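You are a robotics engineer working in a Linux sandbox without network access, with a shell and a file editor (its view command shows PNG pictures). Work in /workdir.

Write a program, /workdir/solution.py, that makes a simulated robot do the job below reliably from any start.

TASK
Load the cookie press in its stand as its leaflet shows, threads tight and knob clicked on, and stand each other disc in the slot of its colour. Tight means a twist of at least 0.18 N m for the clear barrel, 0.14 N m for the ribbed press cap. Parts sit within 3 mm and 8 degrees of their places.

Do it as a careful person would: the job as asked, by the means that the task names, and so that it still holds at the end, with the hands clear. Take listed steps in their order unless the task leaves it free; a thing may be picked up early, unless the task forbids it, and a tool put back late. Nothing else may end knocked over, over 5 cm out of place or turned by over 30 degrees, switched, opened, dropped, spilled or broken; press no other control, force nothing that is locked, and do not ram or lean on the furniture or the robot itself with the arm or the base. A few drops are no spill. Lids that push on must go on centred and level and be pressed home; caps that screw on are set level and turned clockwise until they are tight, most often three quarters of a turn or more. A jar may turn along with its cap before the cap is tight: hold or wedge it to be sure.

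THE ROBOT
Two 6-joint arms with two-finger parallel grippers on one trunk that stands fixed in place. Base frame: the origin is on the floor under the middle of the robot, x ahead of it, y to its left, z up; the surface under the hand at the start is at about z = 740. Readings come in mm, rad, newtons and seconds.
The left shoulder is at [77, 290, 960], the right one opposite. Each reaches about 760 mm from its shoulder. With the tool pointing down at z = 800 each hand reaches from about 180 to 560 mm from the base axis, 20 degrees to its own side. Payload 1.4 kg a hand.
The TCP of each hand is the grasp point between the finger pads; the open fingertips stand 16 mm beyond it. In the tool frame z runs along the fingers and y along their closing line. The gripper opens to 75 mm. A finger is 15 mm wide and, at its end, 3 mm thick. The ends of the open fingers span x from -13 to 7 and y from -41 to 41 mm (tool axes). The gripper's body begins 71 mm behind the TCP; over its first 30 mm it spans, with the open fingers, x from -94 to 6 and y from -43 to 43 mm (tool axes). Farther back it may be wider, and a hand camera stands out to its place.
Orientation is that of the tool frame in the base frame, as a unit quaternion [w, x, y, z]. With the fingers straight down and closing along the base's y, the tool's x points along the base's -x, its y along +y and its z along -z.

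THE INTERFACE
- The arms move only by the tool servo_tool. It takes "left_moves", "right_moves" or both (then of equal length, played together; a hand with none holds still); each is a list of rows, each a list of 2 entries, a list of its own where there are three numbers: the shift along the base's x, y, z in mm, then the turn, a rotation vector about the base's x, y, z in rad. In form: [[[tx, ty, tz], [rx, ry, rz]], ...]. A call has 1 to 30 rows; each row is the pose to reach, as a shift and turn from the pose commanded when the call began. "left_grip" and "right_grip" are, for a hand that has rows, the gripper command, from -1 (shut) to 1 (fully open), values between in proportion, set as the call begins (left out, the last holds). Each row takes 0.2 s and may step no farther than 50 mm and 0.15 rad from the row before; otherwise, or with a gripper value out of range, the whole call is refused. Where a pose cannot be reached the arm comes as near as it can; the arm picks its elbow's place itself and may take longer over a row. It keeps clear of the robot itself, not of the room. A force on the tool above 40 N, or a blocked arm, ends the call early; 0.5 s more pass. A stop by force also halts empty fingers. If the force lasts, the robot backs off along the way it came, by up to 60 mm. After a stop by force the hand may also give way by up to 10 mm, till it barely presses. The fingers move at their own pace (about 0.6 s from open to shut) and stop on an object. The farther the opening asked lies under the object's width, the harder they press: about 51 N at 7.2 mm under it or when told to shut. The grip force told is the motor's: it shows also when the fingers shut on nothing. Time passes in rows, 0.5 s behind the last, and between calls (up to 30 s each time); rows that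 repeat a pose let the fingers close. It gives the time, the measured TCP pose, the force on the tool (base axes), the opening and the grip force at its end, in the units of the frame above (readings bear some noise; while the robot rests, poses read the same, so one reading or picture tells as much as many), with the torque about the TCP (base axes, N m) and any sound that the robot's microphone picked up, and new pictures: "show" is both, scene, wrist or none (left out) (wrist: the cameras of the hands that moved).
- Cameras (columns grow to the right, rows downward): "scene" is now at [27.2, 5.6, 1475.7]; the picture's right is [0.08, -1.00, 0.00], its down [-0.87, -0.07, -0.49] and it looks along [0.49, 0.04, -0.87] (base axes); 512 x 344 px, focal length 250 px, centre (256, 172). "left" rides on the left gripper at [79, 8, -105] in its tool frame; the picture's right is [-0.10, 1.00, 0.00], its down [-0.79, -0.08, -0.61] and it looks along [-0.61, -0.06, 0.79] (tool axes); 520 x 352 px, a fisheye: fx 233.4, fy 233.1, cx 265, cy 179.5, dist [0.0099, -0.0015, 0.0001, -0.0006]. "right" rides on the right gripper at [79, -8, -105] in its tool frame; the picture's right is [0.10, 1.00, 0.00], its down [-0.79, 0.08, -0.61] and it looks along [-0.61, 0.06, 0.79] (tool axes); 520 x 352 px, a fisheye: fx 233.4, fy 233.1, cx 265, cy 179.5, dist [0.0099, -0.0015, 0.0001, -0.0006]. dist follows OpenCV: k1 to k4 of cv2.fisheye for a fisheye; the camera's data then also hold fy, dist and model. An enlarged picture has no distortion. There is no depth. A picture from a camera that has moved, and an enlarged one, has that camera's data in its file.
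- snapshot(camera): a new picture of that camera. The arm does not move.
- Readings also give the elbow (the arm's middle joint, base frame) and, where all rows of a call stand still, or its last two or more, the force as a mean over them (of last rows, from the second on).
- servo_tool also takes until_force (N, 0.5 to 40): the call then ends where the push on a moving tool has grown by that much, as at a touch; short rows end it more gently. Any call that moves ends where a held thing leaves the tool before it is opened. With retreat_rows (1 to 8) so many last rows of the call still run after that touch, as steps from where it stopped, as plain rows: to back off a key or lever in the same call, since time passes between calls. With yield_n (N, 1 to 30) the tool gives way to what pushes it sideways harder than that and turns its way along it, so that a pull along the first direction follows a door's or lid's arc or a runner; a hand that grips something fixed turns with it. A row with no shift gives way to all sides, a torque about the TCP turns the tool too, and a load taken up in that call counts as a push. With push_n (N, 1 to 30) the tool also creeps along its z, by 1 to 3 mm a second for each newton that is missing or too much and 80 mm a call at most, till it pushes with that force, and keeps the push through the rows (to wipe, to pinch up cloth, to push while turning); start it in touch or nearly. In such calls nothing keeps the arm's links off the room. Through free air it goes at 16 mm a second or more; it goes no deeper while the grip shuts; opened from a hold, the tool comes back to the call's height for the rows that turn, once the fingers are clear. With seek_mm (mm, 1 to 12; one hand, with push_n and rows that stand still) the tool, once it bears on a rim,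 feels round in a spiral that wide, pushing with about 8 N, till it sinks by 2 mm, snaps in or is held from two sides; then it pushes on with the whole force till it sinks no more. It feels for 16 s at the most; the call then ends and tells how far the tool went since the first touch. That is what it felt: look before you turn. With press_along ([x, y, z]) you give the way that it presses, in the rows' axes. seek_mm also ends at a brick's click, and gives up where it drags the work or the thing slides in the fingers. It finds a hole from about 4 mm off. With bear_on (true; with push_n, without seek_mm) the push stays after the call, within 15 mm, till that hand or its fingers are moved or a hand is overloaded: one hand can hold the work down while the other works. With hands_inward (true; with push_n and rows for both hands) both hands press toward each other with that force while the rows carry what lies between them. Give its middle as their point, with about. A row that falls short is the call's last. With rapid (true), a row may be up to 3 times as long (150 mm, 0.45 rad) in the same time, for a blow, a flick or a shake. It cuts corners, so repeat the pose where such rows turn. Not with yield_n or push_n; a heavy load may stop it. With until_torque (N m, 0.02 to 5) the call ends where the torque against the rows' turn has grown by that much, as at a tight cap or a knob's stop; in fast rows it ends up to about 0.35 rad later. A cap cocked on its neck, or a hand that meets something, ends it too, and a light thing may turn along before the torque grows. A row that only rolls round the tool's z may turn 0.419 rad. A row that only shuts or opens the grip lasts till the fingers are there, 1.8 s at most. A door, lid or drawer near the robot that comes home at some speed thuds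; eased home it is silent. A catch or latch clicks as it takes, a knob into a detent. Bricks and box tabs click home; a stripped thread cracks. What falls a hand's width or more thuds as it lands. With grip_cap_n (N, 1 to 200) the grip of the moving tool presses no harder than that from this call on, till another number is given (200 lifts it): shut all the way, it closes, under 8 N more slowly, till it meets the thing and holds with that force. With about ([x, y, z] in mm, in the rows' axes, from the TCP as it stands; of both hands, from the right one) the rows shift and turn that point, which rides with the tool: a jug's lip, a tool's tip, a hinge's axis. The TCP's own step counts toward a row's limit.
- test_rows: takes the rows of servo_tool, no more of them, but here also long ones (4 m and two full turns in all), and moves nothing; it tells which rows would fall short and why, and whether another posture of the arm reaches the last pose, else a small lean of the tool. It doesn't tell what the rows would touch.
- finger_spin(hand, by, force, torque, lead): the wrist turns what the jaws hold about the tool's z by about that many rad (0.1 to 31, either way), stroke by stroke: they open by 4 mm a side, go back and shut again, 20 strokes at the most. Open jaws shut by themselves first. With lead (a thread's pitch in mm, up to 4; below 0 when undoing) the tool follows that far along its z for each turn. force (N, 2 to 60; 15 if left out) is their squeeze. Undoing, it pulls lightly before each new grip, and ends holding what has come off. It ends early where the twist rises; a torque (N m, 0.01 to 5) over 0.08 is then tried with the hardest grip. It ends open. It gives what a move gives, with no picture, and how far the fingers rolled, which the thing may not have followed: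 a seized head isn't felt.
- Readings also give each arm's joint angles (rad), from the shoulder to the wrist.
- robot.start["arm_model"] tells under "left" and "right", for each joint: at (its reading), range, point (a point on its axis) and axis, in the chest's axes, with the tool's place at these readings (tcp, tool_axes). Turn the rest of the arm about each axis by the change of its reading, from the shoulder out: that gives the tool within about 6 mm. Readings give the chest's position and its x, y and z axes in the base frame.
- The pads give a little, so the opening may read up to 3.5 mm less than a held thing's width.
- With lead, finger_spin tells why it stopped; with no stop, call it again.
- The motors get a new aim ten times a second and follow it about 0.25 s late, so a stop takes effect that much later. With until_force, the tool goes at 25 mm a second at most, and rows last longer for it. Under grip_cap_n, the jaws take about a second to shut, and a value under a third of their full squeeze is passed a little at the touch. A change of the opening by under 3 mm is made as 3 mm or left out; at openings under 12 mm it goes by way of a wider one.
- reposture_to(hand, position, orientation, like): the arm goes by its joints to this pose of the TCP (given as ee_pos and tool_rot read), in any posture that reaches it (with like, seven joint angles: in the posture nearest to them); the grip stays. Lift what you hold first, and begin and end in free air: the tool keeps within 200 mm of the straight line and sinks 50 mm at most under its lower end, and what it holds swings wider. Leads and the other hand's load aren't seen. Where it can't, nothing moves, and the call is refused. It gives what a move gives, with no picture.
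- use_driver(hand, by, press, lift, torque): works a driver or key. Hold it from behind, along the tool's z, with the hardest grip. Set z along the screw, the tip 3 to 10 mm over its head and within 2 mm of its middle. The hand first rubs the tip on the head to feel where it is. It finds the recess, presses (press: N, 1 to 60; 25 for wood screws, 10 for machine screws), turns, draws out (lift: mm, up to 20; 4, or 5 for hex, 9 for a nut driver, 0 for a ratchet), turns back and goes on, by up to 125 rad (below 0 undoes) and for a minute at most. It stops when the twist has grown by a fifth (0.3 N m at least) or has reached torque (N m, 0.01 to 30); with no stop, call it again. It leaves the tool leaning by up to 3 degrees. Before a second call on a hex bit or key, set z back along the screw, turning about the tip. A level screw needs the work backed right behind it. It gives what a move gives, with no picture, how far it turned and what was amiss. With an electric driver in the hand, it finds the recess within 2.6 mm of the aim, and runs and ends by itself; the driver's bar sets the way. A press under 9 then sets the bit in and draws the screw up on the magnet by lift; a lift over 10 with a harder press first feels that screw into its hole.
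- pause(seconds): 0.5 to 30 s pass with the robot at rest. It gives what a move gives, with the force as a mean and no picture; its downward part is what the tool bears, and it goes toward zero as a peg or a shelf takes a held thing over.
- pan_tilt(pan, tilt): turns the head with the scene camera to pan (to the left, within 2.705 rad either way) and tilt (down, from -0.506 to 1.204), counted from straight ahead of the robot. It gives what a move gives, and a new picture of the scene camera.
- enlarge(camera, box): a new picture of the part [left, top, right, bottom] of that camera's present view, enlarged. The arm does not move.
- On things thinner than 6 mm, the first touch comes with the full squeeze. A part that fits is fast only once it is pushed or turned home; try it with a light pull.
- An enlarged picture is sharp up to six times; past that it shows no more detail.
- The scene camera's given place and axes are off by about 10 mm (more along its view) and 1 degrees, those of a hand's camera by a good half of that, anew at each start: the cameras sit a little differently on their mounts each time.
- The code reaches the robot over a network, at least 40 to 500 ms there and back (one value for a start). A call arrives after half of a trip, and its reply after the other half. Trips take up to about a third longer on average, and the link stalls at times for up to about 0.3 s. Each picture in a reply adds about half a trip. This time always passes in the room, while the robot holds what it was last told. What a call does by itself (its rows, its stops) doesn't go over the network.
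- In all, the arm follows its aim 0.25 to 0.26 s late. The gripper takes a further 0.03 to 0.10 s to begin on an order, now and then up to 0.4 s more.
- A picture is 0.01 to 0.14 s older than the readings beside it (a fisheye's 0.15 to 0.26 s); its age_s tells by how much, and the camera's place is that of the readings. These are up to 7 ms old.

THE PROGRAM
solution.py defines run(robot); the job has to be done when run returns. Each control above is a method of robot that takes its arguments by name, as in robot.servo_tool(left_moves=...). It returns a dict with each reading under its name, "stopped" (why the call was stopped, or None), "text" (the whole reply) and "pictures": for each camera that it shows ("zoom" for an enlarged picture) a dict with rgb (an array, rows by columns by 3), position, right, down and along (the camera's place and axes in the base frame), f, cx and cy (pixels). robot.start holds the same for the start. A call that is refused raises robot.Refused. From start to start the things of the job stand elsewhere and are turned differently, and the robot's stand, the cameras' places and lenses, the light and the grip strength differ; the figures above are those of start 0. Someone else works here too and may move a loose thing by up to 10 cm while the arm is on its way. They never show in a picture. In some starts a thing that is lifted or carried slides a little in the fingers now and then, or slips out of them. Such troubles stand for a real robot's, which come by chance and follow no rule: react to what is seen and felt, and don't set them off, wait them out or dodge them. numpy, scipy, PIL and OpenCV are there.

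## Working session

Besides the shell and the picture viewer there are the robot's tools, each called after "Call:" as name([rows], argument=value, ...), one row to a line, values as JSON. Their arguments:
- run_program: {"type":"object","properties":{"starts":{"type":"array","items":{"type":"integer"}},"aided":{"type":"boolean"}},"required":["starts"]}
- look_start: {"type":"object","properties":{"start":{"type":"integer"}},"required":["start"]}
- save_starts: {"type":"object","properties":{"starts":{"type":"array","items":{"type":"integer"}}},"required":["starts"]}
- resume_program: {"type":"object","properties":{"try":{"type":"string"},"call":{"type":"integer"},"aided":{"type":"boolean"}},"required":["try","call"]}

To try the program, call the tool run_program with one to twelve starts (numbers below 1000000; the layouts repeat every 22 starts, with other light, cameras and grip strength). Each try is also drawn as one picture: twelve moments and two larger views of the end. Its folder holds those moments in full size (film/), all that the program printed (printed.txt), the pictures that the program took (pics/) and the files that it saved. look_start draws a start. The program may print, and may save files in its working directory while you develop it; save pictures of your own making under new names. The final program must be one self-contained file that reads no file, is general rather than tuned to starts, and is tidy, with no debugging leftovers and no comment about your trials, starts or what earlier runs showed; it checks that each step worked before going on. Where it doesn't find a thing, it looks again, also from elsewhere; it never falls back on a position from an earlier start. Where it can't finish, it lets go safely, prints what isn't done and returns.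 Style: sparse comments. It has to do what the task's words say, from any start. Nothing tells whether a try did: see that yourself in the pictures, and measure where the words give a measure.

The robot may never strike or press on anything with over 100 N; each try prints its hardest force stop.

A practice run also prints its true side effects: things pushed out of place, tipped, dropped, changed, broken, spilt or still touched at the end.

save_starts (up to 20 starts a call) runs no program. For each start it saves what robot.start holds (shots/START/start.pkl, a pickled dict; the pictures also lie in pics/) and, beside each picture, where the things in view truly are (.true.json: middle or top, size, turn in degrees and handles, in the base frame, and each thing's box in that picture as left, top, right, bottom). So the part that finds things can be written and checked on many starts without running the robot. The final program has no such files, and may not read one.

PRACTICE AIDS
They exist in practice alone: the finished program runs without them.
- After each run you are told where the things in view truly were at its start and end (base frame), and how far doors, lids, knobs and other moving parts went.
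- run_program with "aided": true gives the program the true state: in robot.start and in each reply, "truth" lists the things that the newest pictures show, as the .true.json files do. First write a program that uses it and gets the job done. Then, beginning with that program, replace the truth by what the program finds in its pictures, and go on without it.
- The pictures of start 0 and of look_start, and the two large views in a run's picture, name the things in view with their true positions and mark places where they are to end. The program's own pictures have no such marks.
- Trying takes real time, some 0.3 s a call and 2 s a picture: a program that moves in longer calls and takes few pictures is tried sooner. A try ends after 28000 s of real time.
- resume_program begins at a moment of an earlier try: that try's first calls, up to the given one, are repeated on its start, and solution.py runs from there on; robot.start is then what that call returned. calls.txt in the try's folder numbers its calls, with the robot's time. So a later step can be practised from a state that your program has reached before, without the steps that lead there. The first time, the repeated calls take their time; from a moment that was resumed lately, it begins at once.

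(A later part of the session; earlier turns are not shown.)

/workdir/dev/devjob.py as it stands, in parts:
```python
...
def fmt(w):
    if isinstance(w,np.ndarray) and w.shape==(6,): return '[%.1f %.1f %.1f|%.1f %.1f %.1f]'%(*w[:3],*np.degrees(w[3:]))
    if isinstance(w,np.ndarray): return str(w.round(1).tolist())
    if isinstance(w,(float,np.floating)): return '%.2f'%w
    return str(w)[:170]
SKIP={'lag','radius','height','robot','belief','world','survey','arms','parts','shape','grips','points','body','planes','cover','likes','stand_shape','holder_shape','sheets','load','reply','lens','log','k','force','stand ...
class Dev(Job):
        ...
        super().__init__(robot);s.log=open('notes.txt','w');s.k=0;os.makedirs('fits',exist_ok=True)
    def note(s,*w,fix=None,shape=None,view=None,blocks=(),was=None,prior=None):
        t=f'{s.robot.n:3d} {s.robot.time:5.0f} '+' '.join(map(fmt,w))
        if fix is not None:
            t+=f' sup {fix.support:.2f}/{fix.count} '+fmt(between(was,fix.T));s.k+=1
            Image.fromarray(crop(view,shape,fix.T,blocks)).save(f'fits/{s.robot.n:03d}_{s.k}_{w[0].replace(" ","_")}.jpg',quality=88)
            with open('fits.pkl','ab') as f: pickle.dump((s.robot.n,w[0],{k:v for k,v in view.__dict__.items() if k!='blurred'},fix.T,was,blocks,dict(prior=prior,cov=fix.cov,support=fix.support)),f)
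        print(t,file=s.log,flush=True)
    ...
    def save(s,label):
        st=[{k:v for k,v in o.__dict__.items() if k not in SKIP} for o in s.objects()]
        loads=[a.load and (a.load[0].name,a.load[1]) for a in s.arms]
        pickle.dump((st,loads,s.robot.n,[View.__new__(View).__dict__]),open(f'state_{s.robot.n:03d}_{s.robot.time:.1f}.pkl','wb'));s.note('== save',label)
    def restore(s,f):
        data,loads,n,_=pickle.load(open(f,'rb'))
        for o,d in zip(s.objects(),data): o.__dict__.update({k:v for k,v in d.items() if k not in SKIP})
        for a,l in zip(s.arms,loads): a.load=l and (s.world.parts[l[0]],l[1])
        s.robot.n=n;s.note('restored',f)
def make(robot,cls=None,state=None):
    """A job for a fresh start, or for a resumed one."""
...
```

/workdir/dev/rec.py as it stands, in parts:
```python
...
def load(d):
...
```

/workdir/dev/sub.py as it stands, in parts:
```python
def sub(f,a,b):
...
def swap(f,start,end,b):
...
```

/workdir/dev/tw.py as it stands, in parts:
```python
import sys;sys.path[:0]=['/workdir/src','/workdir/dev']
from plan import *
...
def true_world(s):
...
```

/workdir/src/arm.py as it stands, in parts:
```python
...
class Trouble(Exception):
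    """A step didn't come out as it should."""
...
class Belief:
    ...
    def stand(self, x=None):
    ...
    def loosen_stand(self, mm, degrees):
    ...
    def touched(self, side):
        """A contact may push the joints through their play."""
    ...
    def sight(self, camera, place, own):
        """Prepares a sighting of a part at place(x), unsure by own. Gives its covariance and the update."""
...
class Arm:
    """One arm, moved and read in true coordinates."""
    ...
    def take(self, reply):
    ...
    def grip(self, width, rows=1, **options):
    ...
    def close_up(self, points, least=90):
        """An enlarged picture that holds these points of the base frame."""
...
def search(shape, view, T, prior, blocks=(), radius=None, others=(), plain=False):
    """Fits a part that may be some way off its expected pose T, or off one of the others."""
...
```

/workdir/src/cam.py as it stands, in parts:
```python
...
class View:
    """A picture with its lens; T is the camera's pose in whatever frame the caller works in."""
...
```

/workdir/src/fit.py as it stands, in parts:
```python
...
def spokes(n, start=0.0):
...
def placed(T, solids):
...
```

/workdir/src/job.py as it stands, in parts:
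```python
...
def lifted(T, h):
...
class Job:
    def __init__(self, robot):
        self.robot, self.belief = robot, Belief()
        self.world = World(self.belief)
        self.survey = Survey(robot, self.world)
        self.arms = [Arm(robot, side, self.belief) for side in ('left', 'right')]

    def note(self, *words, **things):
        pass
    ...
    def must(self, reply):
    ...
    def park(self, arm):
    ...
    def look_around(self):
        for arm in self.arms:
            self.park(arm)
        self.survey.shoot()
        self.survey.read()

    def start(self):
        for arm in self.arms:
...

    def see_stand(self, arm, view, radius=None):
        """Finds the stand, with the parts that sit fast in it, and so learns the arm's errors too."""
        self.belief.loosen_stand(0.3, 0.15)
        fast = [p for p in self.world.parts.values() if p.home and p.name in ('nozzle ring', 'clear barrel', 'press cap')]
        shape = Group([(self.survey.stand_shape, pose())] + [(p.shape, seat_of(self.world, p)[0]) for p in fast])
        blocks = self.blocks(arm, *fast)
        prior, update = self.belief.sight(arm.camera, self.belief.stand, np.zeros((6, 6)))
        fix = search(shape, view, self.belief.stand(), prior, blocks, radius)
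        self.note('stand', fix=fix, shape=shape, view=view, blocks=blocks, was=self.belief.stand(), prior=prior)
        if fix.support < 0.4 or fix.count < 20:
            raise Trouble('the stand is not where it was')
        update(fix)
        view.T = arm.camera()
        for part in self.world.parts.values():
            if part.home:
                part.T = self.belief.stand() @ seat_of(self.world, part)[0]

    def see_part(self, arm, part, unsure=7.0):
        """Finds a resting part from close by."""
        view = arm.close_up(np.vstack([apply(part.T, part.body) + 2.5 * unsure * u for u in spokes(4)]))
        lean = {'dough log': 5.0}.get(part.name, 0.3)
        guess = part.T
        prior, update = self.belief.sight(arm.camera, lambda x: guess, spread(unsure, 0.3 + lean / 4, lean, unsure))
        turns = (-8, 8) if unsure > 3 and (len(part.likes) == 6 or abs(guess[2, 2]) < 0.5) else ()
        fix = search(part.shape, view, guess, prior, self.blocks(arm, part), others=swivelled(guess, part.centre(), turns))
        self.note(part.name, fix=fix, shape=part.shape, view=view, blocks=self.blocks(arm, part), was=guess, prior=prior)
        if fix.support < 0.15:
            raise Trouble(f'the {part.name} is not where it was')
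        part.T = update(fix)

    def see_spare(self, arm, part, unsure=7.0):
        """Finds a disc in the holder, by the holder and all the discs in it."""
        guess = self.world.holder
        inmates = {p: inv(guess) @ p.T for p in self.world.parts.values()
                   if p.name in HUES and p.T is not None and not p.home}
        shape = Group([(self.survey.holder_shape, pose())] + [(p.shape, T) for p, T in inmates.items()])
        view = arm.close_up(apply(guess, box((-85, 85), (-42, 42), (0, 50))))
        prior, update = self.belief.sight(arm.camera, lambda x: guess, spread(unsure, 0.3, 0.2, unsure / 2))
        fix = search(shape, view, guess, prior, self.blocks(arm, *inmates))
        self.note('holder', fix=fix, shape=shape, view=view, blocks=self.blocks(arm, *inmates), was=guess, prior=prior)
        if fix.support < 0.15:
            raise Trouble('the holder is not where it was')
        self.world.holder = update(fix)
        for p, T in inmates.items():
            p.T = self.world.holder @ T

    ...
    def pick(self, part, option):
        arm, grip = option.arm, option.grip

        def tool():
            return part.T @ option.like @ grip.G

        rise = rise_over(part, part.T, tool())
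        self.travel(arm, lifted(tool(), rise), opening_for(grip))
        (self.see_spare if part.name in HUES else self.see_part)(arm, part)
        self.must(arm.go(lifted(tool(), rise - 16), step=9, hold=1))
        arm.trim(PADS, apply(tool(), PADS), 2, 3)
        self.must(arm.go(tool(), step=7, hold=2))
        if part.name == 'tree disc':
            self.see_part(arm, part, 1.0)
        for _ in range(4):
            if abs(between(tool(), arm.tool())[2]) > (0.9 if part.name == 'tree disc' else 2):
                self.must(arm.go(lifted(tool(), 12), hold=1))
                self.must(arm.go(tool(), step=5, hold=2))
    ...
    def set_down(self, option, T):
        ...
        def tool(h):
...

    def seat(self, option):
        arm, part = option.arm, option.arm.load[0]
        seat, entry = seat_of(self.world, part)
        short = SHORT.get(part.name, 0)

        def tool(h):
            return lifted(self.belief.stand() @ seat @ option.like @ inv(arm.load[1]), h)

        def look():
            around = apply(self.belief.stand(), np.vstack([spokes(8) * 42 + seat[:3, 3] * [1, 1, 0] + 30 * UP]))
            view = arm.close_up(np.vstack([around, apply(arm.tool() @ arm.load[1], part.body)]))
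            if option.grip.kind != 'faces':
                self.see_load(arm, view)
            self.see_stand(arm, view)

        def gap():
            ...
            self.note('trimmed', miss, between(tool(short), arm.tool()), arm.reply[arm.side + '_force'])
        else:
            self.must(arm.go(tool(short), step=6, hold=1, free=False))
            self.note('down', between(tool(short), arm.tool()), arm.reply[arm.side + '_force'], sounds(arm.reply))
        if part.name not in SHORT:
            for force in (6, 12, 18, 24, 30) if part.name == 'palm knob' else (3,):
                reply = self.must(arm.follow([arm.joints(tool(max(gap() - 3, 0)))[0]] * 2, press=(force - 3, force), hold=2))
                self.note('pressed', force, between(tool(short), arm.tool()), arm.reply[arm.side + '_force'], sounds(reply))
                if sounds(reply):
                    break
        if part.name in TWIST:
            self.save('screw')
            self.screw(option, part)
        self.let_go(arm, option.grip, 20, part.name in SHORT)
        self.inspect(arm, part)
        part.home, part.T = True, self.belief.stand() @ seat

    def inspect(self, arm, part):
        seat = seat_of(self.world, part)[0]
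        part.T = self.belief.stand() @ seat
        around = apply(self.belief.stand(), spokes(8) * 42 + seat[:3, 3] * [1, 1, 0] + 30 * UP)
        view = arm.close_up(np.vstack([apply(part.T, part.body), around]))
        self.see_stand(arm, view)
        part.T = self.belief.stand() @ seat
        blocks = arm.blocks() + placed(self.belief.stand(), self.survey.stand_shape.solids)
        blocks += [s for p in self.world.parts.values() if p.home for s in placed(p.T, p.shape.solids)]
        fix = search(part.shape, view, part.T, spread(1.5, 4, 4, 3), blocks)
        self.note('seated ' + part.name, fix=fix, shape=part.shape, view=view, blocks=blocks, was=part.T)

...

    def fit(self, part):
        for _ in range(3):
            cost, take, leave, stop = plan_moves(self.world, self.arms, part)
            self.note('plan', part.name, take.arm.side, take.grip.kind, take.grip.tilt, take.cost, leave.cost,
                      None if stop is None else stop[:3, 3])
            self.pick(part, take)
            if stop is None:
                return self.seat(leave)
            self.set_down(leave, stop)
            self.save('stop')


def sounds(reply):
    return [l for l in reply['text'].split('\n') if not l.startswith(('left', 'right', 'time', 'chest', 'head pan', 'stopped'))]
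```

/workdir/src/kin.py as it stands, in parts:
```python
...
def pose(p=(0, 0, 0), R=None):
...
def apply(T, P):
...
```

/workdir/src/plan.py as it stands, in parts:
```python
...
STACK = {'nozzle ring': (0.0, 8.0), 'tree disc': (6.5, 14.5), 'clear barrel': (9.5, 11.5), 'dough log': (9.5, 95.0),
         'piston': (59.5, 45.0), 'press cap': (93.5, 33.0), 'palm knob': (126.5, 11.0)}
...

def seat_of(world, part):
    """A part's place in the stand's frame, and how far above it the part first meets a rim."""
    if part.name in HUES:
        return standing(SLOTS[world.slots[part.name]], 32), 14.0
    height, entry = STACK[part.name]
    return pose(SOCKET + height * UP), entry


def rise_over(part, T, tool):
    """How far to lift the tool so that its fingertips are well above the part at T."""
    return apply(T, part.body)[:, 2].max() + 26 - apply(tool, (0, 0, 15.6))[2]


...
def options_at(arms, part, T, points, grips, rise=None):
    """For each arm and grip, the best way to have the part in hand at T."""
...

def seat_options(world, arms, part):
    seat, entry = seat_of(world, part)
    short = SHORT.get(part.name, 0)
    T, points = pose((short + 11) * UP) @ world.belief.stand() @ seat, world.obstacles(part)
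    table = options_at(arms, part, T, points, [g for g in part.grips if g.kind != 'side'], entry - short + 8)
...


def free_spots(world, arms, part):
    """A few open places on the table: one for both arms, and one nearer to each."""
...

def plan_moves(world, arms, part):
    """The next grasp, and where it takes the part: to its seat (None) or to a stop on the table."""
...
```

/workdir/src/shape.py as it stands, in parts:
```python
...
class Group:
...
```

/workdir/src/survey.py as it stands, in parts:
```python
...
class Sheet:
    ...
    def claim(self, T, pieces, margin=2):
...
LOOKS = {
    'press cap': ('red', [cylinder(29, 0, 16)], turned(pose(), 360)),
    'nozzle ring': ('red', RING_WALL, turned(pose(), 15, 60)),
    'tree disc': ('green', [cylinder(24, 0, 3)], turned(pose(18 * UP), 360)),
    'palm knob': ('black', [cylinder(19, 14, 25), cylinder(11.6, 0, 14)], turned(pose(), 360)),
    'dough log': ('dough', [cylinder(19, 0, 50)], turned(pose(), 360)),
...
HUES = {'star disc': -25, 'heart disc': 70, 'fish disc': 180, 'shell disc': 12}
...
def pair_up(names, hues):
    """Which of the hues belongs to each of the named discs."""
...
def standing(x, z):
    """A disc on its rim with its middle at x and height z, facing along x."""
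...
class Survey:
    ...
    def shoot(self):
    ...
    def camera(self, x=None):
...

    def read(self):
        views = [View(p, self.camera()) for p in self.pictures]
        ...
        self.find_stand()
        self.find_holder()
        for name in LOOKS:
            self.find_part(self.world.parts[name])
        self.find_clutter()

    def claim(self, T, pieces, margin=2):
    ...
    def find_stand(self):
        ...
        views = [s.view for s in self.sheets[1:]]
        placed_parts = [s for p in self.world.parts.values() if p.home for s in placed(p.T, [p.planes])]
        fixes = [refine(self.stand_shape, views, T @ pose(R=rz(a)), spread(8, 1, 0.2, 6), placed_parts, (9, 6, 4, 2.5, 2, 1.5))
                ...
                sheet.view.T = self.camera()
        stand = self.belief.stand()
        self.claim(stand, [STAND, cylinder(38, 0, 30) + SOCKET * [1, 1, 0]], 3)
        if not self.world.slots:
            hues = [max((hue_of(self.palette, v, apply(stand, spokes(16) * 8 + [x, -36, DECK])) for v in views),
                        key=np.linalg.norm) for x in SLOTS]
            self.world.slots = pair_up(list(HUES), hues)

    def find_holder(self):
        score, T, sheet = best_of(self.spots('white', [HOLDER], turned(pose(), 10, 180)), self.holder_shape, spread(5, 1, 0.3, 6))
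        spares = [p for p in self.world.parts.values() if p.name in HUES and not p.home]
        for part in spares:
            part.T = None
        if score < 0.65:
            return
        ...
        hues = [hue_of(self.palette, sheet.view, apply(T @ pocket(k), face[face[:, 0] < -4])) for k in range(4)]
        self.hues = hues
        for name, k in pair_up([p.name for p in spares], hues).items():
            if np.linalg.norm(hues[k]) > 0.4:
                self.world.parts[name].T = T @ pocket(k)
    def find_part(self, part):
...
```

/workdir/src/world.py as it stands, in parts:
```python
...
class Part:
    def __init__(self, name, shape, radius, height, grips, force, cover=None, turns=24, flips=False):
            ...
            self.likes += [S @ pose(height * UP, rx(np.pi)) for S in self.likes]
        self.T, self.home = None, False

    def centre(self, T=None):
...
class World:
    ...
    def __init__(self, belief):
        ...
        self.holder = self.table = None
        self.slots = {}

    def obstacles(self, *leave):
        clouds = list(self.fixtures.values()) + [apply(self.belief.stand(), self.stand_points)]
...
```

```bash
cd /workdir; . dev/env; cat > /tmp/e.py <<'E'
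from sub import *
f='src/world.py'
sub(f,"        self.T, self.home = None, False\n","        self.T = self.seat = None\n        self.home = False\n")
sub(f,"        self.slots = {}\n","        self.slots, self.lodgers = {}, {}\n")
sub(f,"    def obstacles(self, *leave):",'''    def settle(self):
        """Parts that sit in the stand go along with it."""
        for part in self.parts.values():
            if part.seat is not None:
                part.T = self.belief.stand() @ part.seat

    def obstacles(self, *leave):''')
f='src/survey.py'
sub(f,"    def read(self):","    def read(self, *held):")
sub(f,"        self.find_holder()\n        for name in LOOKS:\n            self.find_part(self.world.parts[name])\n",
"        self.find_holder(held)\n        for part in map(self.world.parts.get, LOOKS):\n            if part not in held:\n                self.find_part(part)\n")
sub(f,"for p in self.world.parts.values() if p.home for s","for p in self.world.parts.values() if p.seat is not None for s")
sub(f,"        stand = self.belief.stand()\n","        stand = self.belief.stand()\n        self.world.settle()\n        for part in self.world.lodgers.values():\n            self.claim(part.T, [part.body], 3)\n")
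sub(f,"def find_holder(self):","def find_holder(self, held):")
sub(f,"if p.name in HUES and not p.home]","if p.name in HUES and p.seat is None and p not in held]")
sub(f,"        self.hues = hues\n        for name, k in pair_up([p.name for p in spares], hues).items():\n            if np.linalg.norm(hues[k]) > 0.4:",
"        self.hues = hues\n        for name, k in pair_up([p.name for p in spares], hues).items() if spares else ():\n            if np.linalg.norm(hues[k]) > 0.4:")
f='src/plan.py'
swap(f,"def seat_of(","\n\n\ndef rise_over",'''def seat_of(world, part, slot=None):
    """A part's place in the stand's frame, and how far above it the part first meets a rim."""
    if part.name in HUES:
        return standing(SLOTS[world.slots[part.name] if slot is None else slot], 32), 14.0
    height, entry = STACK[part.name]
    return pose(SOCKET + height * UP), entry''')
sub(f,"def seat_options(world, arms, part):\n    seat, entry = seat_of(world, part)","def seat_options(world, arms, part, slot=None):\n    seat, entry = seat_of(world, part, slot)")
swap(f,"def plan_moves(",None,'''class Move:
    """One carry: to the part's seat, or to a stop on the way, which is a pose on the table or a slot of the stand."""

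    def __init__(self, here, there, extra=0.0, spot=None, slot=None):
        costs = {k: here[k].cost + there[k].cost for k in here if k in there}
        best = min(costs, key=costs.get, default=None)
        self.cost, self.take, self.leave = costs.get(best, np.inf) + extra, here.get(best), there.get(best)
        self.spot, self.slot = spot, slot


def cheapest(moves):
    return min(moves, key=lambda m: m.cost, default=Move({}, {}))


def other_slots(world, part):
    return [k for k in range(4) if k not in world.lodgers and k != world.slots[part.name]]


def plan_move(world, arms, part, here=None, aside=False):
    """The next carry of a part; aside, it is to a stop in any case."""
    points = world.obstacles(part)
    here = here or options_at(arms, part, part.T, points, part.grips)
    there = seat_options(world, arms, part)
    moves = [] if aside else [Move(here, there)]
    if cheapest(moves).cost > 5:
        if part.name in HUES:
            for k in other_slots(world, part):
                stop = seat_options(world, arms, part, k)
                owner = next(p for p in world.parts.values() if world.slots.get(p.name) == k)
                moves.append(Move(here, stop, Move(stop, there).cost + 3.5 + 3 * (owner.seat is not None), slot=k))
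        else:
            for spot in map(pose, free_spots(world, arms, part)):
                stop = options_at(arms, part, spot, points, part.grips)
                moves.append(Move(here, stop, Move(stop, there).cost + 3.5, spot=spot))
    return cheapest(moves)


def hemmed_in(world, arms, part):
    """Whether the finished press will stand in the way of taking this spare disc."""
    press = [world.parts[name] for name in STACK]
    tower = [apply(world.belief.stand() @ seat_of(world, p)[0], p.points) for p in press]
    points = world.obstacles(part, *press)
    free, later = (min((o.cost for o in options_at(arms, part, part.T, P, part.grips[:1]).values()), default=np.inf)
                   for P in (points, np.vstack([points] + tower)))
    return later > free + 2
''')
f='src/job.py'
sub(f,"        self.arms = [Arm(robot, side, self.belief) for side in ('left', 'right')]\n","        self.arms = [Arm(robot, side, self.belief) for side in ('left', 'right')]\n        self.taken = None\n")
sub(f,"        self.survey.shoot()\n        self.survey.read()\n","        self.survey.shoot()\n        self.survey.read(*(arm.load[0] for arm in self.arms if arm.load))\n        self.note('survey', {p.name: p.T is not None and p.centre().round().tolist() for p in self.world.parts.values() if not p.home})\n")
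swap(f,"        self.belief.loosen_stand(0.3, 0.15)","\n    def see_part",'''        self.belief.loosen_stand(0.3, 0.15)
        fast = [p for p in self.world.parts.values() if p.home and p.name in ('nozzle ring', 'clear barrel', 'press cap')]
        shape = Group([(self.survey.stand_shape, pose())] + [(p.shape, p.seat) for p in fast])
        blocks = self.blocks(arm, *fast)
        guess = self.belief.stand()
        for last in (False, True):
            prior, update = self.belief.sight(arm.camera, self.belief.stand, np.zeros((6, 6)))
            fix = search(shape, view, guess, prior, blocks, radius)
            self.note('stand', fix=fix, shape=shape, view=view, blocks=blocks, was=guess, prior=prior, arm=arm)
            if fix.support > 0.6 or last:
                break
            self.belief.touched(arm.side)
            self.belief.loosen_stand(2, 1)
        if fix.support < 0.4 or fix.count < 20:
            raise Trouble('the stand is not where it was')
        update(fix)
        view.T = arm.camera()
        self.world.settle()
''')
sub(f,"if p.name in HUES and p.T is not None and not p.home}","if p.name in HUES and p.T is not None and p.seat is None}")
sub(f,"was=guess, prior=prior)\n        if fix.support < 0.15:\n            raise Trouble(f'the {part.name} is","was=guess, prior=prior, arm=arm)\n        if fix.support < 0.3:\n            raise Trouble(f'the {part.name} is")
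sub(f,"was=guess, prior=prior)\n        if fix.support < 0.15:\n            raise Trouble('the holder","was=guess, prior=prior, arm=arm)\n        if fix.support < 0.3:\n            raise Trouble('the holder")
sub(f,"        (self.see_spare if part.name in HUES else self.see_part)(arm, part)\n",'''        if part.seat is not None:
            self.see_stand(arm, arm.close_up(self.around(part.seat)))
        elif part.name in HUES:
            self.see_spare(arm, part)
        else:
            self.see_part(arm, part)
''')
sub(f,"        part.T = None\n        self.must(arm.go(lifted(arm.tool(), 8)","        part.T = part.seat = None\n        self.taken = option\n        self.world.lodgers = {k: p for k, p in self.world.lodgers.items() if p is not part}\n        self.must(arm.go(lifted(arm.tool(), 8)")
sub(f,"    def see_stand(self",'''    def around(self, seat):
        return apply(self.belief.stand(), spokes(8) * (42 if seat[2, 2] > 0.5 else 55) + seat[:3, 3] * [1, 1, 0] + 28 * UP)

    def see_stand(self''')
sub(f,"    def seat(self, option):\n        arm, part = option.arm, option.arm.load[0]\n        seat, entry = seat_of(self.world, part)","    def seat(self, option, slot):\n        arm, part = option.arm, option.arm.load[0]\n        seat, entry = seat_of(self.world, part, slot)")
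swap(f,"            around = apply(self.belief.stand(), np.vstack([spokes(8)","            if option.grip.kind != 'faces'","            view = arm.close_up(np.vstack([self.around(seat), apply(arm.tool() @ arm.load[1], part.body)]))\n")
swap(f,"        self.inspect(arm, part)\n","        self.see_stand(arm, view)\n        part.T",'''        self.inspect(arm, part, seat)
        part.home, part.seat = slot is None, seat
        if part.name in HUES:
            self.world.lodgers[self.world.slots[part.name] if slot is None else slot] = part
        self.world.settle()

    def inspect(self, arm, part, seat):
        part.T = self.belief.stand() @ seat
        view = arm.close_up(np.vstack([apply(part.T, part.body), self.around(seat)]))
''')
sub(f,"for p in self.world.parts.values() if p.home for s in placed(p.T, p.shape.solids)]","for p in self.world.parts.values() if p.seat is not None for s in placed(p.T, p.shape.solids)]")
sub(f,"                if sounds(reply):\n","                if 'heard' in reply['text']:\n")
sub(f,"            self.save('screw')\n","")
swap(f,"    def fit(self, part):","\n\ndef sounds",'''    # the job

    def recover(self):
        for arm in self.arms:
            if arm.load and arm.width < self.taken.grip.width - 4.5:
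                arm.load = None
            if not arm.parked:
                arm.go(lifted(arm.tool(), 25), hold=1, free=False)
        self.look_around()

    def carry(self, part, aside):
        arm = next((a for a in self.arms if a.load), None)
        if arm is None and part.T is None:
            raise Trouble(f'the {part.name} is not in sight')
        move = plan_move(self.world, self.arms, part, arm and {(arm, self.taken.grip): self.taken}, aside)
        if not np.isfinite(move.cost):
            raise Trouble(f'no way to take the {part.name} to its place')
        self.note('plan', part.name, move.take.arm.side, move.take.grip.kind, move.take.grip.tilt, move.take.cost, move.leave.cost,
                  move.slot, None if move.spot is None else move.spot[:3, 3])
        if arm is None:
            self.pick(part, move.take)
        if move.spot is None:
            self.seat(move.leave, move.slot)
        else:
            self.set_down(move.leave, move.spot)

    def place(self, part, aside=False):
        mishaps = 0
        while not part.home and not (aside and part.seat is not None):
            self.save(part.name)
            try:
                self.carry(part, aside)
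            except Trouble as why:
                self.note('TROUBLE', why)
                mishaps += 1
                if mishaps > 2:
                    raise
                self.recover()

    def work(self):
        world = self.world
        spares = [world.parts[name] for name in HUES]
        for part in map(world.parts.get, STACK):
            if part.name == 'clear barrel' and not part.home:
                for spare in spares:
                    if spare.seat is None and spare.T is not None and hemmed_in(world, self.arms, spare):
                        self.place(spare, aside=True)
            self.place(part)
        while spares := [p for p in spares if not p.home]:
            ready = [p for p in spares if world.slots[p.name] not in world.lodgers]
            moves = {p: plan_move(world, self.arms, p) for p in ready if p.T is not None}
            self.place(max(ready, key=lambda p: p in moves and (1 + (moves[p].slot is not None)) * np.isfinite(moves[p].cost)))
        for arm in self.arms:
            self.park(arm)
''')
f='dev/devjob.py'
sub(f,"was=None,prior=None):","was=None,prior=None,arm=None):")
sub(f,"dict(prior=prior,cov=fix.cov,support=fix.support)","dict(prior=prior,cov=fix.cov,support=fix.support,x=s.belief.x.copy(),arm=arm and {k:np.copy(getattr(arm,k)) for k in('side','q','way','bend','mount','width','command')})")
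sub(f,"return str(w)[:170]","return str(w)[:330]")
sub(f,"'force','stand_points'}","'force','stand_points','lodgers','taken'}")
sub(f,"[View.__new__(View).__dict__])","{k:p.name for k,p in s.world.lodgers.items()})")
sub(f,"data,loads,n,_=pickle","data,loads,n,lodgers=pickle")
sub(f,"        s.robot.n=n;","        s.world.lodgers={k:s.world.parts[p] for k,p in lodgers.items()}\n        s.robot.n=n;")
E
python3 /tmp/e.py
cat > solution.py <<'E'
import sys;sys.path[:0]=['/workdir/src','/workdir/dev']
from devjob import *
def run(robot):
    j,resumed=make(robot)
    try:
        if not resumed: j.start()
        j.work()
        j.note('DONE')
    except Exception as e:
        j.note('CRASH',repr(e));print(traceback.format_exc()[-400:] if not isinstance(e,Trouble) else e)
E
cat > /tmp/p.py <<'E'
from tw import *
import time
np.set_printoptions(precision=0,suppress=True)
for s in (0,1,3,4,8,10,11,15,17,19):
    W,arms=true_world(s);print(s,end=': ');t0=time.time()
    def go(p,aside=False):
        m=plan_move(W,arms,p,None,aside);print(p.name[:4],m.slot,f'{m.cost:.1f}',m.take and m.take.grip.kind[0],end=' | ')
        if not np.isfinite(m.cost): p.home=True;return
        W.lodgers={k:q for k,q in W.lodgers.items() if q is not p};p.seat=seat_of(W,p,m.slot)[0];p.home=m.slot is None;W.lodgers[W.slots[p.name] if m.slot is None else m.slot]=p;W.settle()
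    spares=[W.parts[n] for n in HUES]
    for p in map(W.parts.get,STACK):
        if 'barrel' in p.name:
            for q in spares:
                if hemmed_in(W,arms,q): go(q,True)
        p.seat=seat_of(W,p)[0];p.home=True;W.settle()
    while spares := [p for p in spares if not p.home]:
        ready = [p for p in spares if W.slots[p.name] not in W.lodgers]
        moves = {p: plan_move(W, arms, p) for p in ready}
        go(max(ready, key=lambda p: p in moves and (1 + (moves[p].slot is not None)) * np.isfinite(moves[p].cost)))
    print(f'{time.time()-t0:.0f}s')
E
python3 /tmp/p.py; python3 -c "
import sys;sys.path[:0]=['src'];import job"
```

```text
0: star 3 3.6 f | fish 1 3.6 f | shel 2 7.1 f | star None 0.2 f | shel None 0.0 f | fish None 0.0 f | hear None 1.2 f | 7s
1: star 3 4.0 f | star None 0.1 f | hear None 2.3 f | fish None 0.6 f | shel None 0.4 f | 8s
3: hear 0 3.7 f | shel 2 3.9 f | hear None 0.2 f | star None 0.2 f | shel None 0.2 f | fish None 1.2 f | 9s
4: hear 0 3.6 f | shel 2 3.7 f | hear None 0.2 f | star None 0.1 f | shel None 0.1 f | fish None 0.1 f | 9s
8: fish 1 3.9 f | star None 1.0 f | fish None 0.2 f | hear None 0.3 f | shel None 0.3 f | 10s
10: hear 0 3.9 f | hear None 0.5 f | star None 0.5 f | fish None 0.2 f | shel None 0.4 f | 10s
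11: star 1 4.8 f | hear 2 4.0 f | shel 0 6.8 f | shel None 0.0 f | star None 0.0 f | hear None 0.0 f | fish None 0.7 f | 8s
15: hear 0 3.9 f | shel 2 3.9 f | hear None 0.6 f | star None 0.4 f | shel None 0.1 f | fish None 0.2 f | 9s
17: star 1 4.1 f | fish 3 3.7 f | shel 0 7.4 f | fish None 0.0 f | shel None 0.2 f | star None 0.2 f | hear None 0.5 f | 8s
19: hear 3 3.6 f | star None 0.2 f | hear None 0.1 f | fish None 0.0 f | shel None 1.1 f | 7s
```

Call:
run_program(starts=[0,3,6,9,12,20], aided=true)

```text
start 0: the program ran to its end; ended at 1097 s after 441 calls; force stops 0; side effects: cp star is still touched; picture: runs/022_start0/film.png
truly, at the start (base frame, mm): slate press stand middle [440.0, -141.0, 755.0], turned -94.0 degrees; nozzle ring middle [344.0, 68.0, 750.0], turned 84.0 degrees; tree disc middle [421.0, 259.0, 759.0], turned -122.0 degrees; chilled dough log middle [583.0, -228.0, 765.0], turned 139.0 degrees; press piston middle [328.0, -226.0, 779.0], turned -128.0 degrees; star disc middle [569.0, -21.0, 769.0], turned 16.0 degrees; heart disc middle [549.0, 49.0, 769.0], turned 16.0 degrees; fish disc middle [578.0, -55.0, 769.0], turned 16.0 degrees; shell disc middle [559.0, 14.0, 769.0], turned 16.0 degrees; clear barrel middle [548.0, 232.0, 764.0], turned 40.0 degrees; ribbed press cap middle [307.0, -130.0, 748.0], turned 177.0 degrees; black palm knob middle [541.0, -138.0, 754.0], turned 88.0 degrees; disc rest middle [421.0, 259.0, 749.0], turned 58.0 degrees; dough coaster middle [375.0, -335.0, 742.0], turned 90.0 degrees; purple lead middle [365.0, 420.0, 742.0]; white disc holder middle [564.0, -3.0, 749.0], turned -74.0 degrees
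truly, at the end (base frame, mm): slate press stand middle [440.0, -141.0, 755.0], turned -94.0 degrees; nozzle ring middle [446.0, -56.0, 772.0], turned 84.0 degrees; chilled dough log middle [446.0, -55.0, 797.0], turned 135.0 degrees; press piston middle [446.0, -54.0, 861.0], turned 165.0 degrees; star disc middle [124.0, -460.0, 994.0], turned 108.0 degrees; heart disc middle [549.0, 49.0, 769.0], turned 15.0 degrees; fish disc middle [438.0, -181.0, 772.0], turned 176.0 degrees; shell disc middle [435.0, -216.0, 772.0], turned 176.0 degrees; clear barrel middle [446.0, -55.0, 819.0], turned -155.0 degrees; ribbed press cap middle [447.0, -54.0, 863.0], turned -89.0 degrees; black palm knob middle [446.0, -54.0, 902.0], turned 99.0 degrees; purple lead middle [365.0, 420.0, 742.0]; blue lead middle [365.0, 536.0, 742.0]; dough coaster middle [375.0, -335.0, 742.0], turned 90.0 degrees; purple flat plug middle [462.0, 446.0, 745.0], turned -90.0 degrees; purple round plug middle [463.0, 394.0, 746.0], turned -90.0 degrees
no free way for the arm

start 3: the program ran to its end; ended at 677 s after 367 calls; force stops 0; side effects: none; picture: runs/022_start3/film.png
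truly, at the start (base frame, mm): slate press stand middle [459.0, 58.0, 755.0], turned -100.0 degrees; nozzle ring middle [291.0, 251.0, 750.0], turned -148.0 degrees; tree disc middle [394.0, 386.0, 759.0], turned -117.0 degrees; chilled dough log middle [488.0, -206.0, 765.0], turned -76.0 degrees; press piston middle [335.0, 103.0, 779.0], turned 54.0 degrees; heart disc middle [591.0, 115.0, 769.0], turned 0.0 degrees; fish disc middle [590.0, 7.0, 769.0], turned 0.0 degrees; clear barrel middle [518.0, 286.0, 764.0], turned 176.0 degrees; ribbed press cap middle [312.0, -11.0, 748.0], turned 163.0 degrees; black palm knob middle [380.0, -157.0, 754.0], turned 125.0 degrees; dough coaster middle [375.0, -235.0, 742.0], turned 90.0 degrees; disc rest middle [394.0, 386.0, 749.0], turned 63.0 degrees; white disc holder middle [591.0, 61.0, 749.0], turned -90.0 degrees; purple round plug middle [463.0, 494.0, 746.0], turned -90.0 degrees; purple lead middle [365.0, 520.0, 742.0]; purple flat plug middle [462.0, 546.0, 745.0], turned -90.0 degrees
truly, at the end (base frame, mm): slate press stand middle [460.0, 58.0, 755.0], turned -100.0 degrees; nozzle ring middle [475.0, 141.0, 772.0], turned -102.0 degrees; tree disc middle [475.0, 142.0, 770.0], turned -101.0 degrees; chilled dough log middle [475.0, 140.0, 797.0], turned -30.0 degrees; press piston middle [475.0, 141.0, 861.0], turned 57.0 degrees; star disc middle [459.0, 52.0, 772.0], turned 170.0 degrees; heart disc middle [452.0, 19.0, 772.0], turned 170.0 degrees; fish disc middle [447.0, -16.0, 772.0], turned 170.0 degrees; shell disc middle [441.0, -51.0, 772.0], turned 170.0 degrees; clear barrel middle [475.0, 141.0, 819.0], turned 52.0 degrees; ribbed press cap middle [475.0, 141.0, 864.0], turned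 164.0 degrees; black palm knob middle [475.0, 141.0, 902.0], turned 158.0 degrees; purple lead middle [365.0, 520.0, 742.0]; disc rest middle [394.0, 386.0, 749.0], turned 63.0 degrees; blue lead middle [364.0, 636.0, 742.0]; dough coaster middle [375.0, -235.0, 742.0], turned 90.0 degrees

start 6: the program ran to its end; ended at 627 s after 368 calls; force stops 0; side effects: none; picture: runs/022_start6/film.png
truly, at the start (base frame, mm): slate press stand middle [448.0, -150.0, 755.0], turned -93.0 degrees; nozzle ring middle [324.0, -14.0, 750.0], turned 34.0 degrees; tree disc middle [350.0, 206.0, 759.0], turned -116.0 degrees; chilled dough log middle [320.0, -195.0, 765.0], turned -165.0 degrees; press piston middle [341.0, -303.0, 779.0], turned -100.0 degrees; star disc middle [581.0, -178.0, 769.0], turned 7.0 degrees; heart disc middle [572.0, -106.0, 769.0], turned 7.0 degrees; fish disc middle [586.0, -214.0, 769.0], turned 7.0 degrees; shell disc middle [577.0, -142.0, 769.0], turned 7.0 degrees; clear barrel middle [472.0, 122.0, 764.0], turned 169.0 degrees; ribbed press cap middle [477.0, -403.0, 748.0], turned -170.0 degrees; black palm knob middle [616.0, -412.0, 754.0], turned 51.0 degrees; dough coaster middle [375.0, -435.0, 742.0], turned 90.0 degrees; white disc holder middle [579.0, -160.0, 749.0], turned -83.0 degrees; disc rest middle [350.0, 206.0, 749.0], turned 64.0 degrees; purple lead middle [365.0, 320.0, 742.0]
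truly, at the end (base frame, mm): slate press stand middle [448.0, -150.0, 755.0], turned -93.0 degrees; nozzle ring middle [453.0, -65.0, 772.0], turned 26.0 degrees; chilled dough log middle [452.0, -64.0, 797.0], turned -171.0 degrees; press piston middle [453.0, -65.0, 861.0], turned -75.0 degrees; star disc middle [447.0, -155.0, 772.0], turned -3.0 degrees; heart disc middle [570.0, -106.0, 769.0], turned 7.0 degrees; fish disc middle [443.0, -224.0, 772.0], turned 177.0 degrees; shell disc middle [447.0, -190.0, 772.0], turned 177.0 degrees; clear barrel middle [453.0, -65.0, 819.0], turned 34.0 degrees; ribbed press cap middle [453.0, -65.0, 864.0], turned -131.0 degrees; black palm knob middle [453.0, -65.0, 902.0], turned 91.0 degrees; dough coaster middle [375.0, -435.0, 742.0], turned 90.0 degrees; blue lead middle [365.0, 436.0, 742.0]; purple lead middle [365.0, 320.0, 742.0]; blue flat plug middle [462.0, 462.0, 745.0], turned -90.0 degrees

start 9: the program ran to its end; ended at 682 s after 400 calls; force stops 0; side effects: none; picture: runs/022_start9/film.png
truly, at the start (base frame, mm): slate press stand middle [457.0, 56.0, 755.0], turned 53.0 degrees; nozzle ring middle [515.0, 260.0, 750.0], turned -94.0 degrees; tree disc middle [425.0, 320.0, 759.0], turned -90.0 degrees; chilled dough log middle [355.0, -310.0, 765.0], turned 148.0 degrees; press piston middle [467.0, -130.0, 779.0], turned -165.0 degrees; star disc middle [632.0, 40.0, 769.0], turned 3.0 degrees; heart disc middle [628.0, 112.0, 769.0], turned 3.0 degrees; fish disc middle [634.0, 4.0, 769.0], turned 3.0 degrees; shell disc middle [630.0, 76.0, 769.0], turned 3.0 degrees; clear barrel middle [338.0, 333.0, 764.0], turned 54.0 degrees; ribbed press cap middle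 [588.0, -275.0, 748.0], turned 38.0 degrees; black palm knob middle [634.0, -126.0, 754.0], turned -167.0 degrees; disc rest middle [425.0, 320.0, 749.0], turned 90.0 degrees; purple lead middle [415.0, 470.0, 742.0]; purple round plug middle [513.0, 444.0, 746.0], turned -90.0 degrees; dough coaster middle [425.0, -285.0, 742.0], turned 90.0 degrees
truly, at the end (base frame, mm): slate press stand middle [457.0, 56.0, 755.0], turned 53.0 degrees; nozzle ring middle [406.0, -12.0, 772.0], turned -128.0 degrees; tree disc middle [406.0, -12.0, 770.0], turned -145.0 degrees; chilled dough log middle [406.0, -12.0, 797.0], turned -160.0 degrees; press piston middle [406.0, -12.0, 861.0], turned -157.0 degrees; star disc middle [460.0, 60.0, 772.0], turned -37.0 degrees; heart disc middle [481.0, 88.0, 772.0], turned 143.0 degrees; fish disc middle [502.0, 116.0, 772.0], turned 143.0 degrees; shell disc middle [632.0, 79.0, 769.0], turned -176.0 degrees; clear barrel middle [406.0, -12.0, 819.0], turned 117.0 degrees; ribbed press cap middle [406.0, -12.0, 864.0], turned 75.0 degrees; black palm knob middle [406.0, -12.0, 902.0], turned -145.0 degrees; purple lead middle [415.0, 470.0, 742.0]; blue lead middle [415.0, 586.0, 742.0]; disc rest middle [425.0, 320.0, 749.0], turned 90.0 degrees; dough coaster middle [425.0, -285.0, 742.0], turned 90.0 degrees

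start 12: the program ran to its end; ended at 354 s after 244 calls; force stops 0; side effects: cp ring is still touched; picture: runs/022_start12/film.png
truly, at the start (base frame, mm): slate press stand middle [343.0, -40.0, 755.0], turned 97.0 degrees; nozzle ring middle [536.0, 163.0, 750.0], turned -5.0 degrees; tree disc middle [367.0, 222.0, 759.0], turned -109.0 degrees; chilled dough log middle [428.0, -226.0, 765.0], turned 101.0 degrees; press piston middle [587.0, -268.0, 779.0], turned -39.0 degrees; star disc middle [490.0, 11.0, 769.0], turned 11.0 degrees; heart disc middle [476.0, 82.0, 769.0], turned 11.0 degrees; fish disc middle [497.0, -24.0, 769.0], turned 11.0 degrees; shell disc middle [483.0, 47.0, 769.0], turned 11.0 degrees; clear barrel middle [604.0, 39.0, 764.0], turned 169.0 degrees; ribbed press cap middle [465.0, -147.0, 748.0], turned 63.0 degrees; black palm knob middle [305.0, -257.0, 754.0], turned -166.0 degrees; disc rest middle [367.0, 222.0, 749.0], turned 71.0 degrees; dough coaster middle [375.0, -385.0, 742.0], turned 90.0 degrees; white disc holder middle [487.0, 29.0, 749.0], turned -79.0 degrees; purple lead middle [365.0, 370.0, 742.0]
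truly, at the end (base frame, mm): slate press stand middle [343.0, -41.0, 755.0], turned 97.0 degrees; nozzle ring middle [355.0, -124.0, 805.0], turned -18.0 degrees; tree disc middle [367.0, 222.0, 759.0], turned -109.0 degrees; chilled dough log middle [428.0, -226.0, 765.0], turned 101.0 degrees; press piston middle [587.0, -268.0, 779.0], turned -39.0 degrees; star disc middle [490.0, 11.0, 769.0], turned 11.0 degrees; heart disc middle [476.0, 82.0, 769.0], turned 11.0 degrees; fish disc middle [497.0, -24.0, 769.0], turned 11.0 degrees; clear barrel middle [604.0, 39.0, 764.0], turned 169.0 degrees; ribbed press cap middle [465.0, -147.0, 748.0], turned 63.0 degrees; black palm knob middle [305.0, -257.0, 754.0], turned -166.0 degrees; white disc holder middle [487.0, 29.0, 749.0], turned -79.0 degrees; dough coaster middle [375.0, -385.0, 742.0], turned 90.0 degrees; disc rest middle [367.0, 222.0, 749.0], turned 71.0 degrees; cookie press leaflet middle [770.0, -55.0, 873.0], turned -90.0 degrees
the nozzle ring does not go in

start 20: the program ran to its end; ended at 155 s after 93 calls; force stops 0; side effects: none; picture: runs/022_start20/film.png
truly, at the start (base frame, mm): slate press stand middle [459.0, -78.0, 755.0], turned 97.0 degrees; nozzle ring middle [317.0, 167.0, 750.0], turned -30.0 degrees; tree disc middle [363.0, 307.0, 759.0], turned -107.0 degrees; chilled dough log middle [417.0, -264.0, 768.0], turned 163.0 degrees; press piston middle [330.0, -202.0, 779.0], turned -141.0 degrees; star disc middle [590.0, -55.0, 769.0], turned 6.0 degrees; heart disc middle [583.0, 17.0, 769.0], turned 6.0 degrees; fish disc middle [593.0, -91.0, 769.0], turned 6.0 degrees; shell disc middle [586.0, -19.0, 769.0], turned 6.0 degrees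; clear barrel middle [577.0, 228.0, 764.0], turned -100.0 degrees; ribbed press cap middle [339.0, -21.0, 748.0], turned 173.0 degrees; black palm knob middle [467.0, -328.0, 754.0], turned -175.0 degrees; dough coaster middle [389.0, -296.0, 742.0], turned 87.0 degrees; disc rest middle [363.0, 307.0, 749.0], turned 73.0 degrees; white disc holder middle [588.0, -37.0, 749.0], turned -84.0 degrees; purple lead middle [365.0, 420.0, 742.0]
truly, at the end (base frame, mm): slate press stand middle [459.0, -78.0, 755.0], turned 97.0 degrees; nozzle ring middle [470.0, -162.0, 772.0], turned -83.0 degrees; tree disc middle [470.0, -162.0, 770.0], turned -162.0 degrees; chilled dough log middle [417.0, -264.0, 768.0], turned 163.0 degrees; press piston middle [330.0, -202.0, 779.0], turned -141.0 degrees; star disc middle [590.0, -55.0, 769.0], turned 6.0 degrees; heart disc middle [583.0, 17.0, 769.0], turned 6.0 degrees; fish disc middle [593.0, -91.0, 769.0], turned 6.0 degrees; clear barrel middle [577.0, 228.0, 764.0], turned -100.0 degrees; ribbed press cap middle [339.0, -21.0, 748.0], turned 173.0 degrees; black palm knob middle [467.0, -328.0, 754.0], turned -175.0 degrees; purple work lamp middle [570.0, 395.0, 784.0], turned -90.0 degrees; disc rest middle [363.0, 307.0, 749.0], turned 73.0 degrees; white disc holder middle [588.0, -37.0, 749.0], turned -84.0 degrees; white battery fan middle [570.0, 470.0, 795.0], turned -90.0 degrees; purple lead middle [365.0, 420.0, 742.0]
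the clear barrel is not where it was
```

```bash
cd /workdir; cat > dev/brief.py <<'E'
import sys,glob,re
SH={'nozzle ring':'ring','tree disc':'tree','clear barrel':'barrel','dough log':'dough','press cap':'cap','palm knob':'knob',' disc':''}
for d in sorted(g for p in sys.argv[1:] for g in glob.glob('/workdir/runs/'+p)):
    out=[];pecks=0
    for l in open(d+'/notes.txt'):
        for a,b in SH.items(): l=l.replace(a,b)
        w=l.split();n=w[0];k=w[2];m=re.search(r'sup (\S+)/(\d+) (\[.*\])',l)
        if k=='plan': out.append(f'\n {n} '+' '.join(w[3:5])[:len(w[3])+2]+w[6]+(' >' if w[9:]!=['None','None'] else ''));pecks=0
        elif k=='poised': pecks+=1
        elif k=='seated': out.append(f'x{pecks} ok {m[1]} {m[3]}')
        elif k in('TROUBLE','CRASH','DONE'): out.append(f'{n}:'+' '.join(w[2:])[:90])
        elif m and float(m[1])<0.5: out.append(f'({n} {k} {m[1]}/{m[2]})')
    print(d.split('/')[-1],' '.join(out))
E
python3 dev/brief.py '022_*'
```

```text
022_start0 
 18 ring r8 (20 ring 0.35/49) (30 stand 0.32/11) x3 ok 0.87 [0.1 0.4 -0.7|0.3 -0.1 0.1] 
 53 tree l24 x1 ok 0.88 [0.6 0.2 0.4|-0.6 -0.4 -0.0] 
 71 star r0 > x1 ok 0.75 [-0.5 0.2 -1.3|-0.1 0.0 0.4] 
 93 fish r0 > x1 ok 0.62 [0.7 -0.0 0.7|-0.3 0.0 -0.1] 
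 115 shell r0 > x1 ok 0.66 [0.9 -0.0 -0.2|0.2 -0.0 0.2] 
 133 barrel l-54 > 
 149 barrel r16 x1 ok 0.60 [0.9 0.2 -0.8|0.8 0.3 -0.0] 
 253 dough r24 x1 ok 0.24 [-0.9 0.8 0.1|-2.9 -0.4 0.0] 
 276 piston r16 x1 ok 0.71 [0.4 0.8 -1.0|0.4 0.0 0.0] 
 296 cap r16 x1 ok 0.86 [0.6 1.4 -0.5|0.7 0.4 0.0] 
 397 knob r16 x2 ok 0.94 [-0.4 0.5 1.1|0.3 0.1 0.0] 
 424 star r0 433:TROUBLE no free way for the arm 
 438 star r0 438:TROUBLE no free way for the arm 
 441 star r0 441:TROUBLE no free way for the arm 441:CRASH Trouble('no free way for the arm')
022_start12 
 18 ring l24 (30 stand 0.35/22) 87:TROUBLE the ring does not go in 
 92 ring l24 171:TROUBLE the ring does not go in 
 176 ring l24 244:TROUBLE the ring does not go in 244:CRASH Trouble('the ring does not go in')
022_start20 
 18 ring r24 x1 ok 0.95 [0.6 -0.1 -0.8|-0.2 0.3 -0.2] 
 44 tree l40 x1 ok 0.59 [-0.1 0.1 12.9|1.9 1.5 0.0] 
 77 barrel l62 > (79 barrel 0.28/46) 79:TROUBLE the barrel is not where it was 
 84 barrel l62 > (86 barrel 0.29/47) 86:TROUBLE the barrel is not where it was 
 91 barrel l62 > (93 barrel 0.29/47) 93:TROUBLE the barrel is not where it was 93:CRASH Trouble('the barrel is not where it was')
022_start3 
 18 ring l8 (30 stand 0.38/20) x1 ok 0.90 [0.3 -0.1 -0.6|-0.1 -0.0 -0.2] 
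 38 tree l0 x1 ok 0.63 [-0.0 0.4 0.2|-1.3 -1.2 -0.0] 
 66 heart l0 > x1 ok 0.81 [-0.2 -0.0 0.8|-0.9 0.2 -0.4] 
 86 shell l0 > (97 stand 0.11/12) x1 ok 1.00 [-0.2 -0.0 -0.7|-0.1 0.0 0.0] 
 109 barrel l-62 > 
 125 barrel l16 x2 ok 0.74 [0.5 0.2 -0.9|0.1 -0.2 0.0] 
 174 dough r48 (186 stand 0.47/133) x1 ok 0.54 [0.4 -0.4 0.3|0.0 -0.2 0.0] 
 194 piston l16 x1 ok 0.69 [0.7 -0.5 -1.3|-0.2 -0.2 -0.0] 
 215 cap l16 x1 ok 0.83 [0.5 0.2 -0.9|0.3 -0.1 -0.0] 
 258 knob l32 x1 ok 0.88 [-0.4 0.3 0.1|0.0 0.2 0.0] 
 281 heart l0 x1 ok 0.77 [-0.3 0.5 -0.5|-0.6 0.1 -0.3] 
 300 star l0 x1 ok 0.97 [-0.1 -0.3 0.0|-0.3 0.1 -0.2] 
 321 shell l0 x1 ok 0.94 [-0.1 -0.2 -0.0|-0.2 0.0 0.1] 
 341 fish r0 x1 ok 0.58 [-0.0 0.1 -0.3|-0.3 0.1 0.3] 367:DONE
022_start6 
 18 ring r8 (20 ring 0.44/62) (30 stand 0.41/25) x5 ok 0.87 [0.7 1.0 -0.9|0.5 -0.8 -0.1] 
 62 tree l24 x1 ok 0.81 [0.8 0.2 0.0|-1.0 0.2 -0.0] 
 87 barrel l-62 > 
 103 barrel r16 (106 barrel 0.41/77) (113 held 0.47/80) (115 held 0.41/70) x1 ok 0.70 [-0.5 1.2 -0.5|0.6 -0.2 0.0] 
 148 dough r16 x1 ok 0.38 [-0.1 0.4 -0.6|-0.9 -0.2 0.0] 
 165 piston r16 (177 stand 0.46/140) (188 stand 0.47/155) (188 stand 0.47/155) x1 ok 0.71 [1.0 0.1 -1.0|0.4 -0.5 0.0] 
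 188 cap r16 (197 stand 0.49/159) (197 stand 0.49/158) x1 ok 0.84 [-0.4 0.5 -1.2|0.4 -0.2 -0.0] 
 234 knob r32 x2 ok 0.86 [-0.9 -0.6 1.1|-0.0 -0.2 0.0] 
 266 star r0 x1 ok 0.86 [-0.0 0.3 -0.5|-0.1 0.0 -0.0] 
 285 heart r0 285:TROUBLE no free way for the arm 
 290 heart r0 (292 holder 0.41/94) x1 ok 0.25 [0.2 0.1 1.5|1.3 -0.1 0.1] 
 311 fish r0 (313 holder 0.22/35) 313:TROUBLE the holder is not where it was 
 318 fish r0 x1 ok 0.65 [-0.6 0.5 -1.2|-0.1 0.0 -0.1] 
 341 shell r0 x1 ok 0.45 [-0.0 -0.7 0.2|2.4 -0.2 -0.1] 368:DONE
022_start9 
 18 ring l8 (32 stand 0.35/13) (53 stand 0.45/20) x2 ok 0.92 [0.4 -0.1 -0.5|-0.1 0.0 0.2] 
 53 tree l8 x1 ok 0.71 [0.0 -0.5 -0.8|-0.8 -1.0 -0.0] 
 84 barrel l62 > (86 barrel 0.49/81) 
 100 barrel r8 x1 ok 0.63 [-0.1 0.4 -0.9|0.2 0.0 0.0] 
 149 dough r16 x1 ok 0.56 [-1.2 -0.3 -0.6|-0.6 0.3 0.0] 
 167 piston r16 x1 ok 0.64 [0.9 0.8 -0.1|0.2 -0.1 -0.0] 
 194 cap r24 (196 cap 0.48/61) x1 ok 0.87 [0.0 0.2 -0.7|0.1 0.1 -0.0] 
 239 knob r32 x4 ok 0.76 [-1.1 -0.7 1.0|0.0 0.3 -0.0] 
 282 star l0 x1 ok 0.86 [-0.1 -0.1 -0.4|-0.1 0.0 -0.1] 
 309 heart l0 x1 ok 0.58 [-0.2 -0.1 -0.1|-1.2 1.0 0.5] 
 337 fish l0 337:TROUBLE no free way for the arm 
 342 fish l0 351:TROUBLE no free way for the arm 
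 356 fish l0 x1 ok 0.81 [-0.6 -0.0 -0.7|-0.1 0.1 -0.0] 
 373 shell l0 x1 ok 0.30 [0.3 0.6 -0.6|-0.2 0.2 0.3] 400:DONE
```

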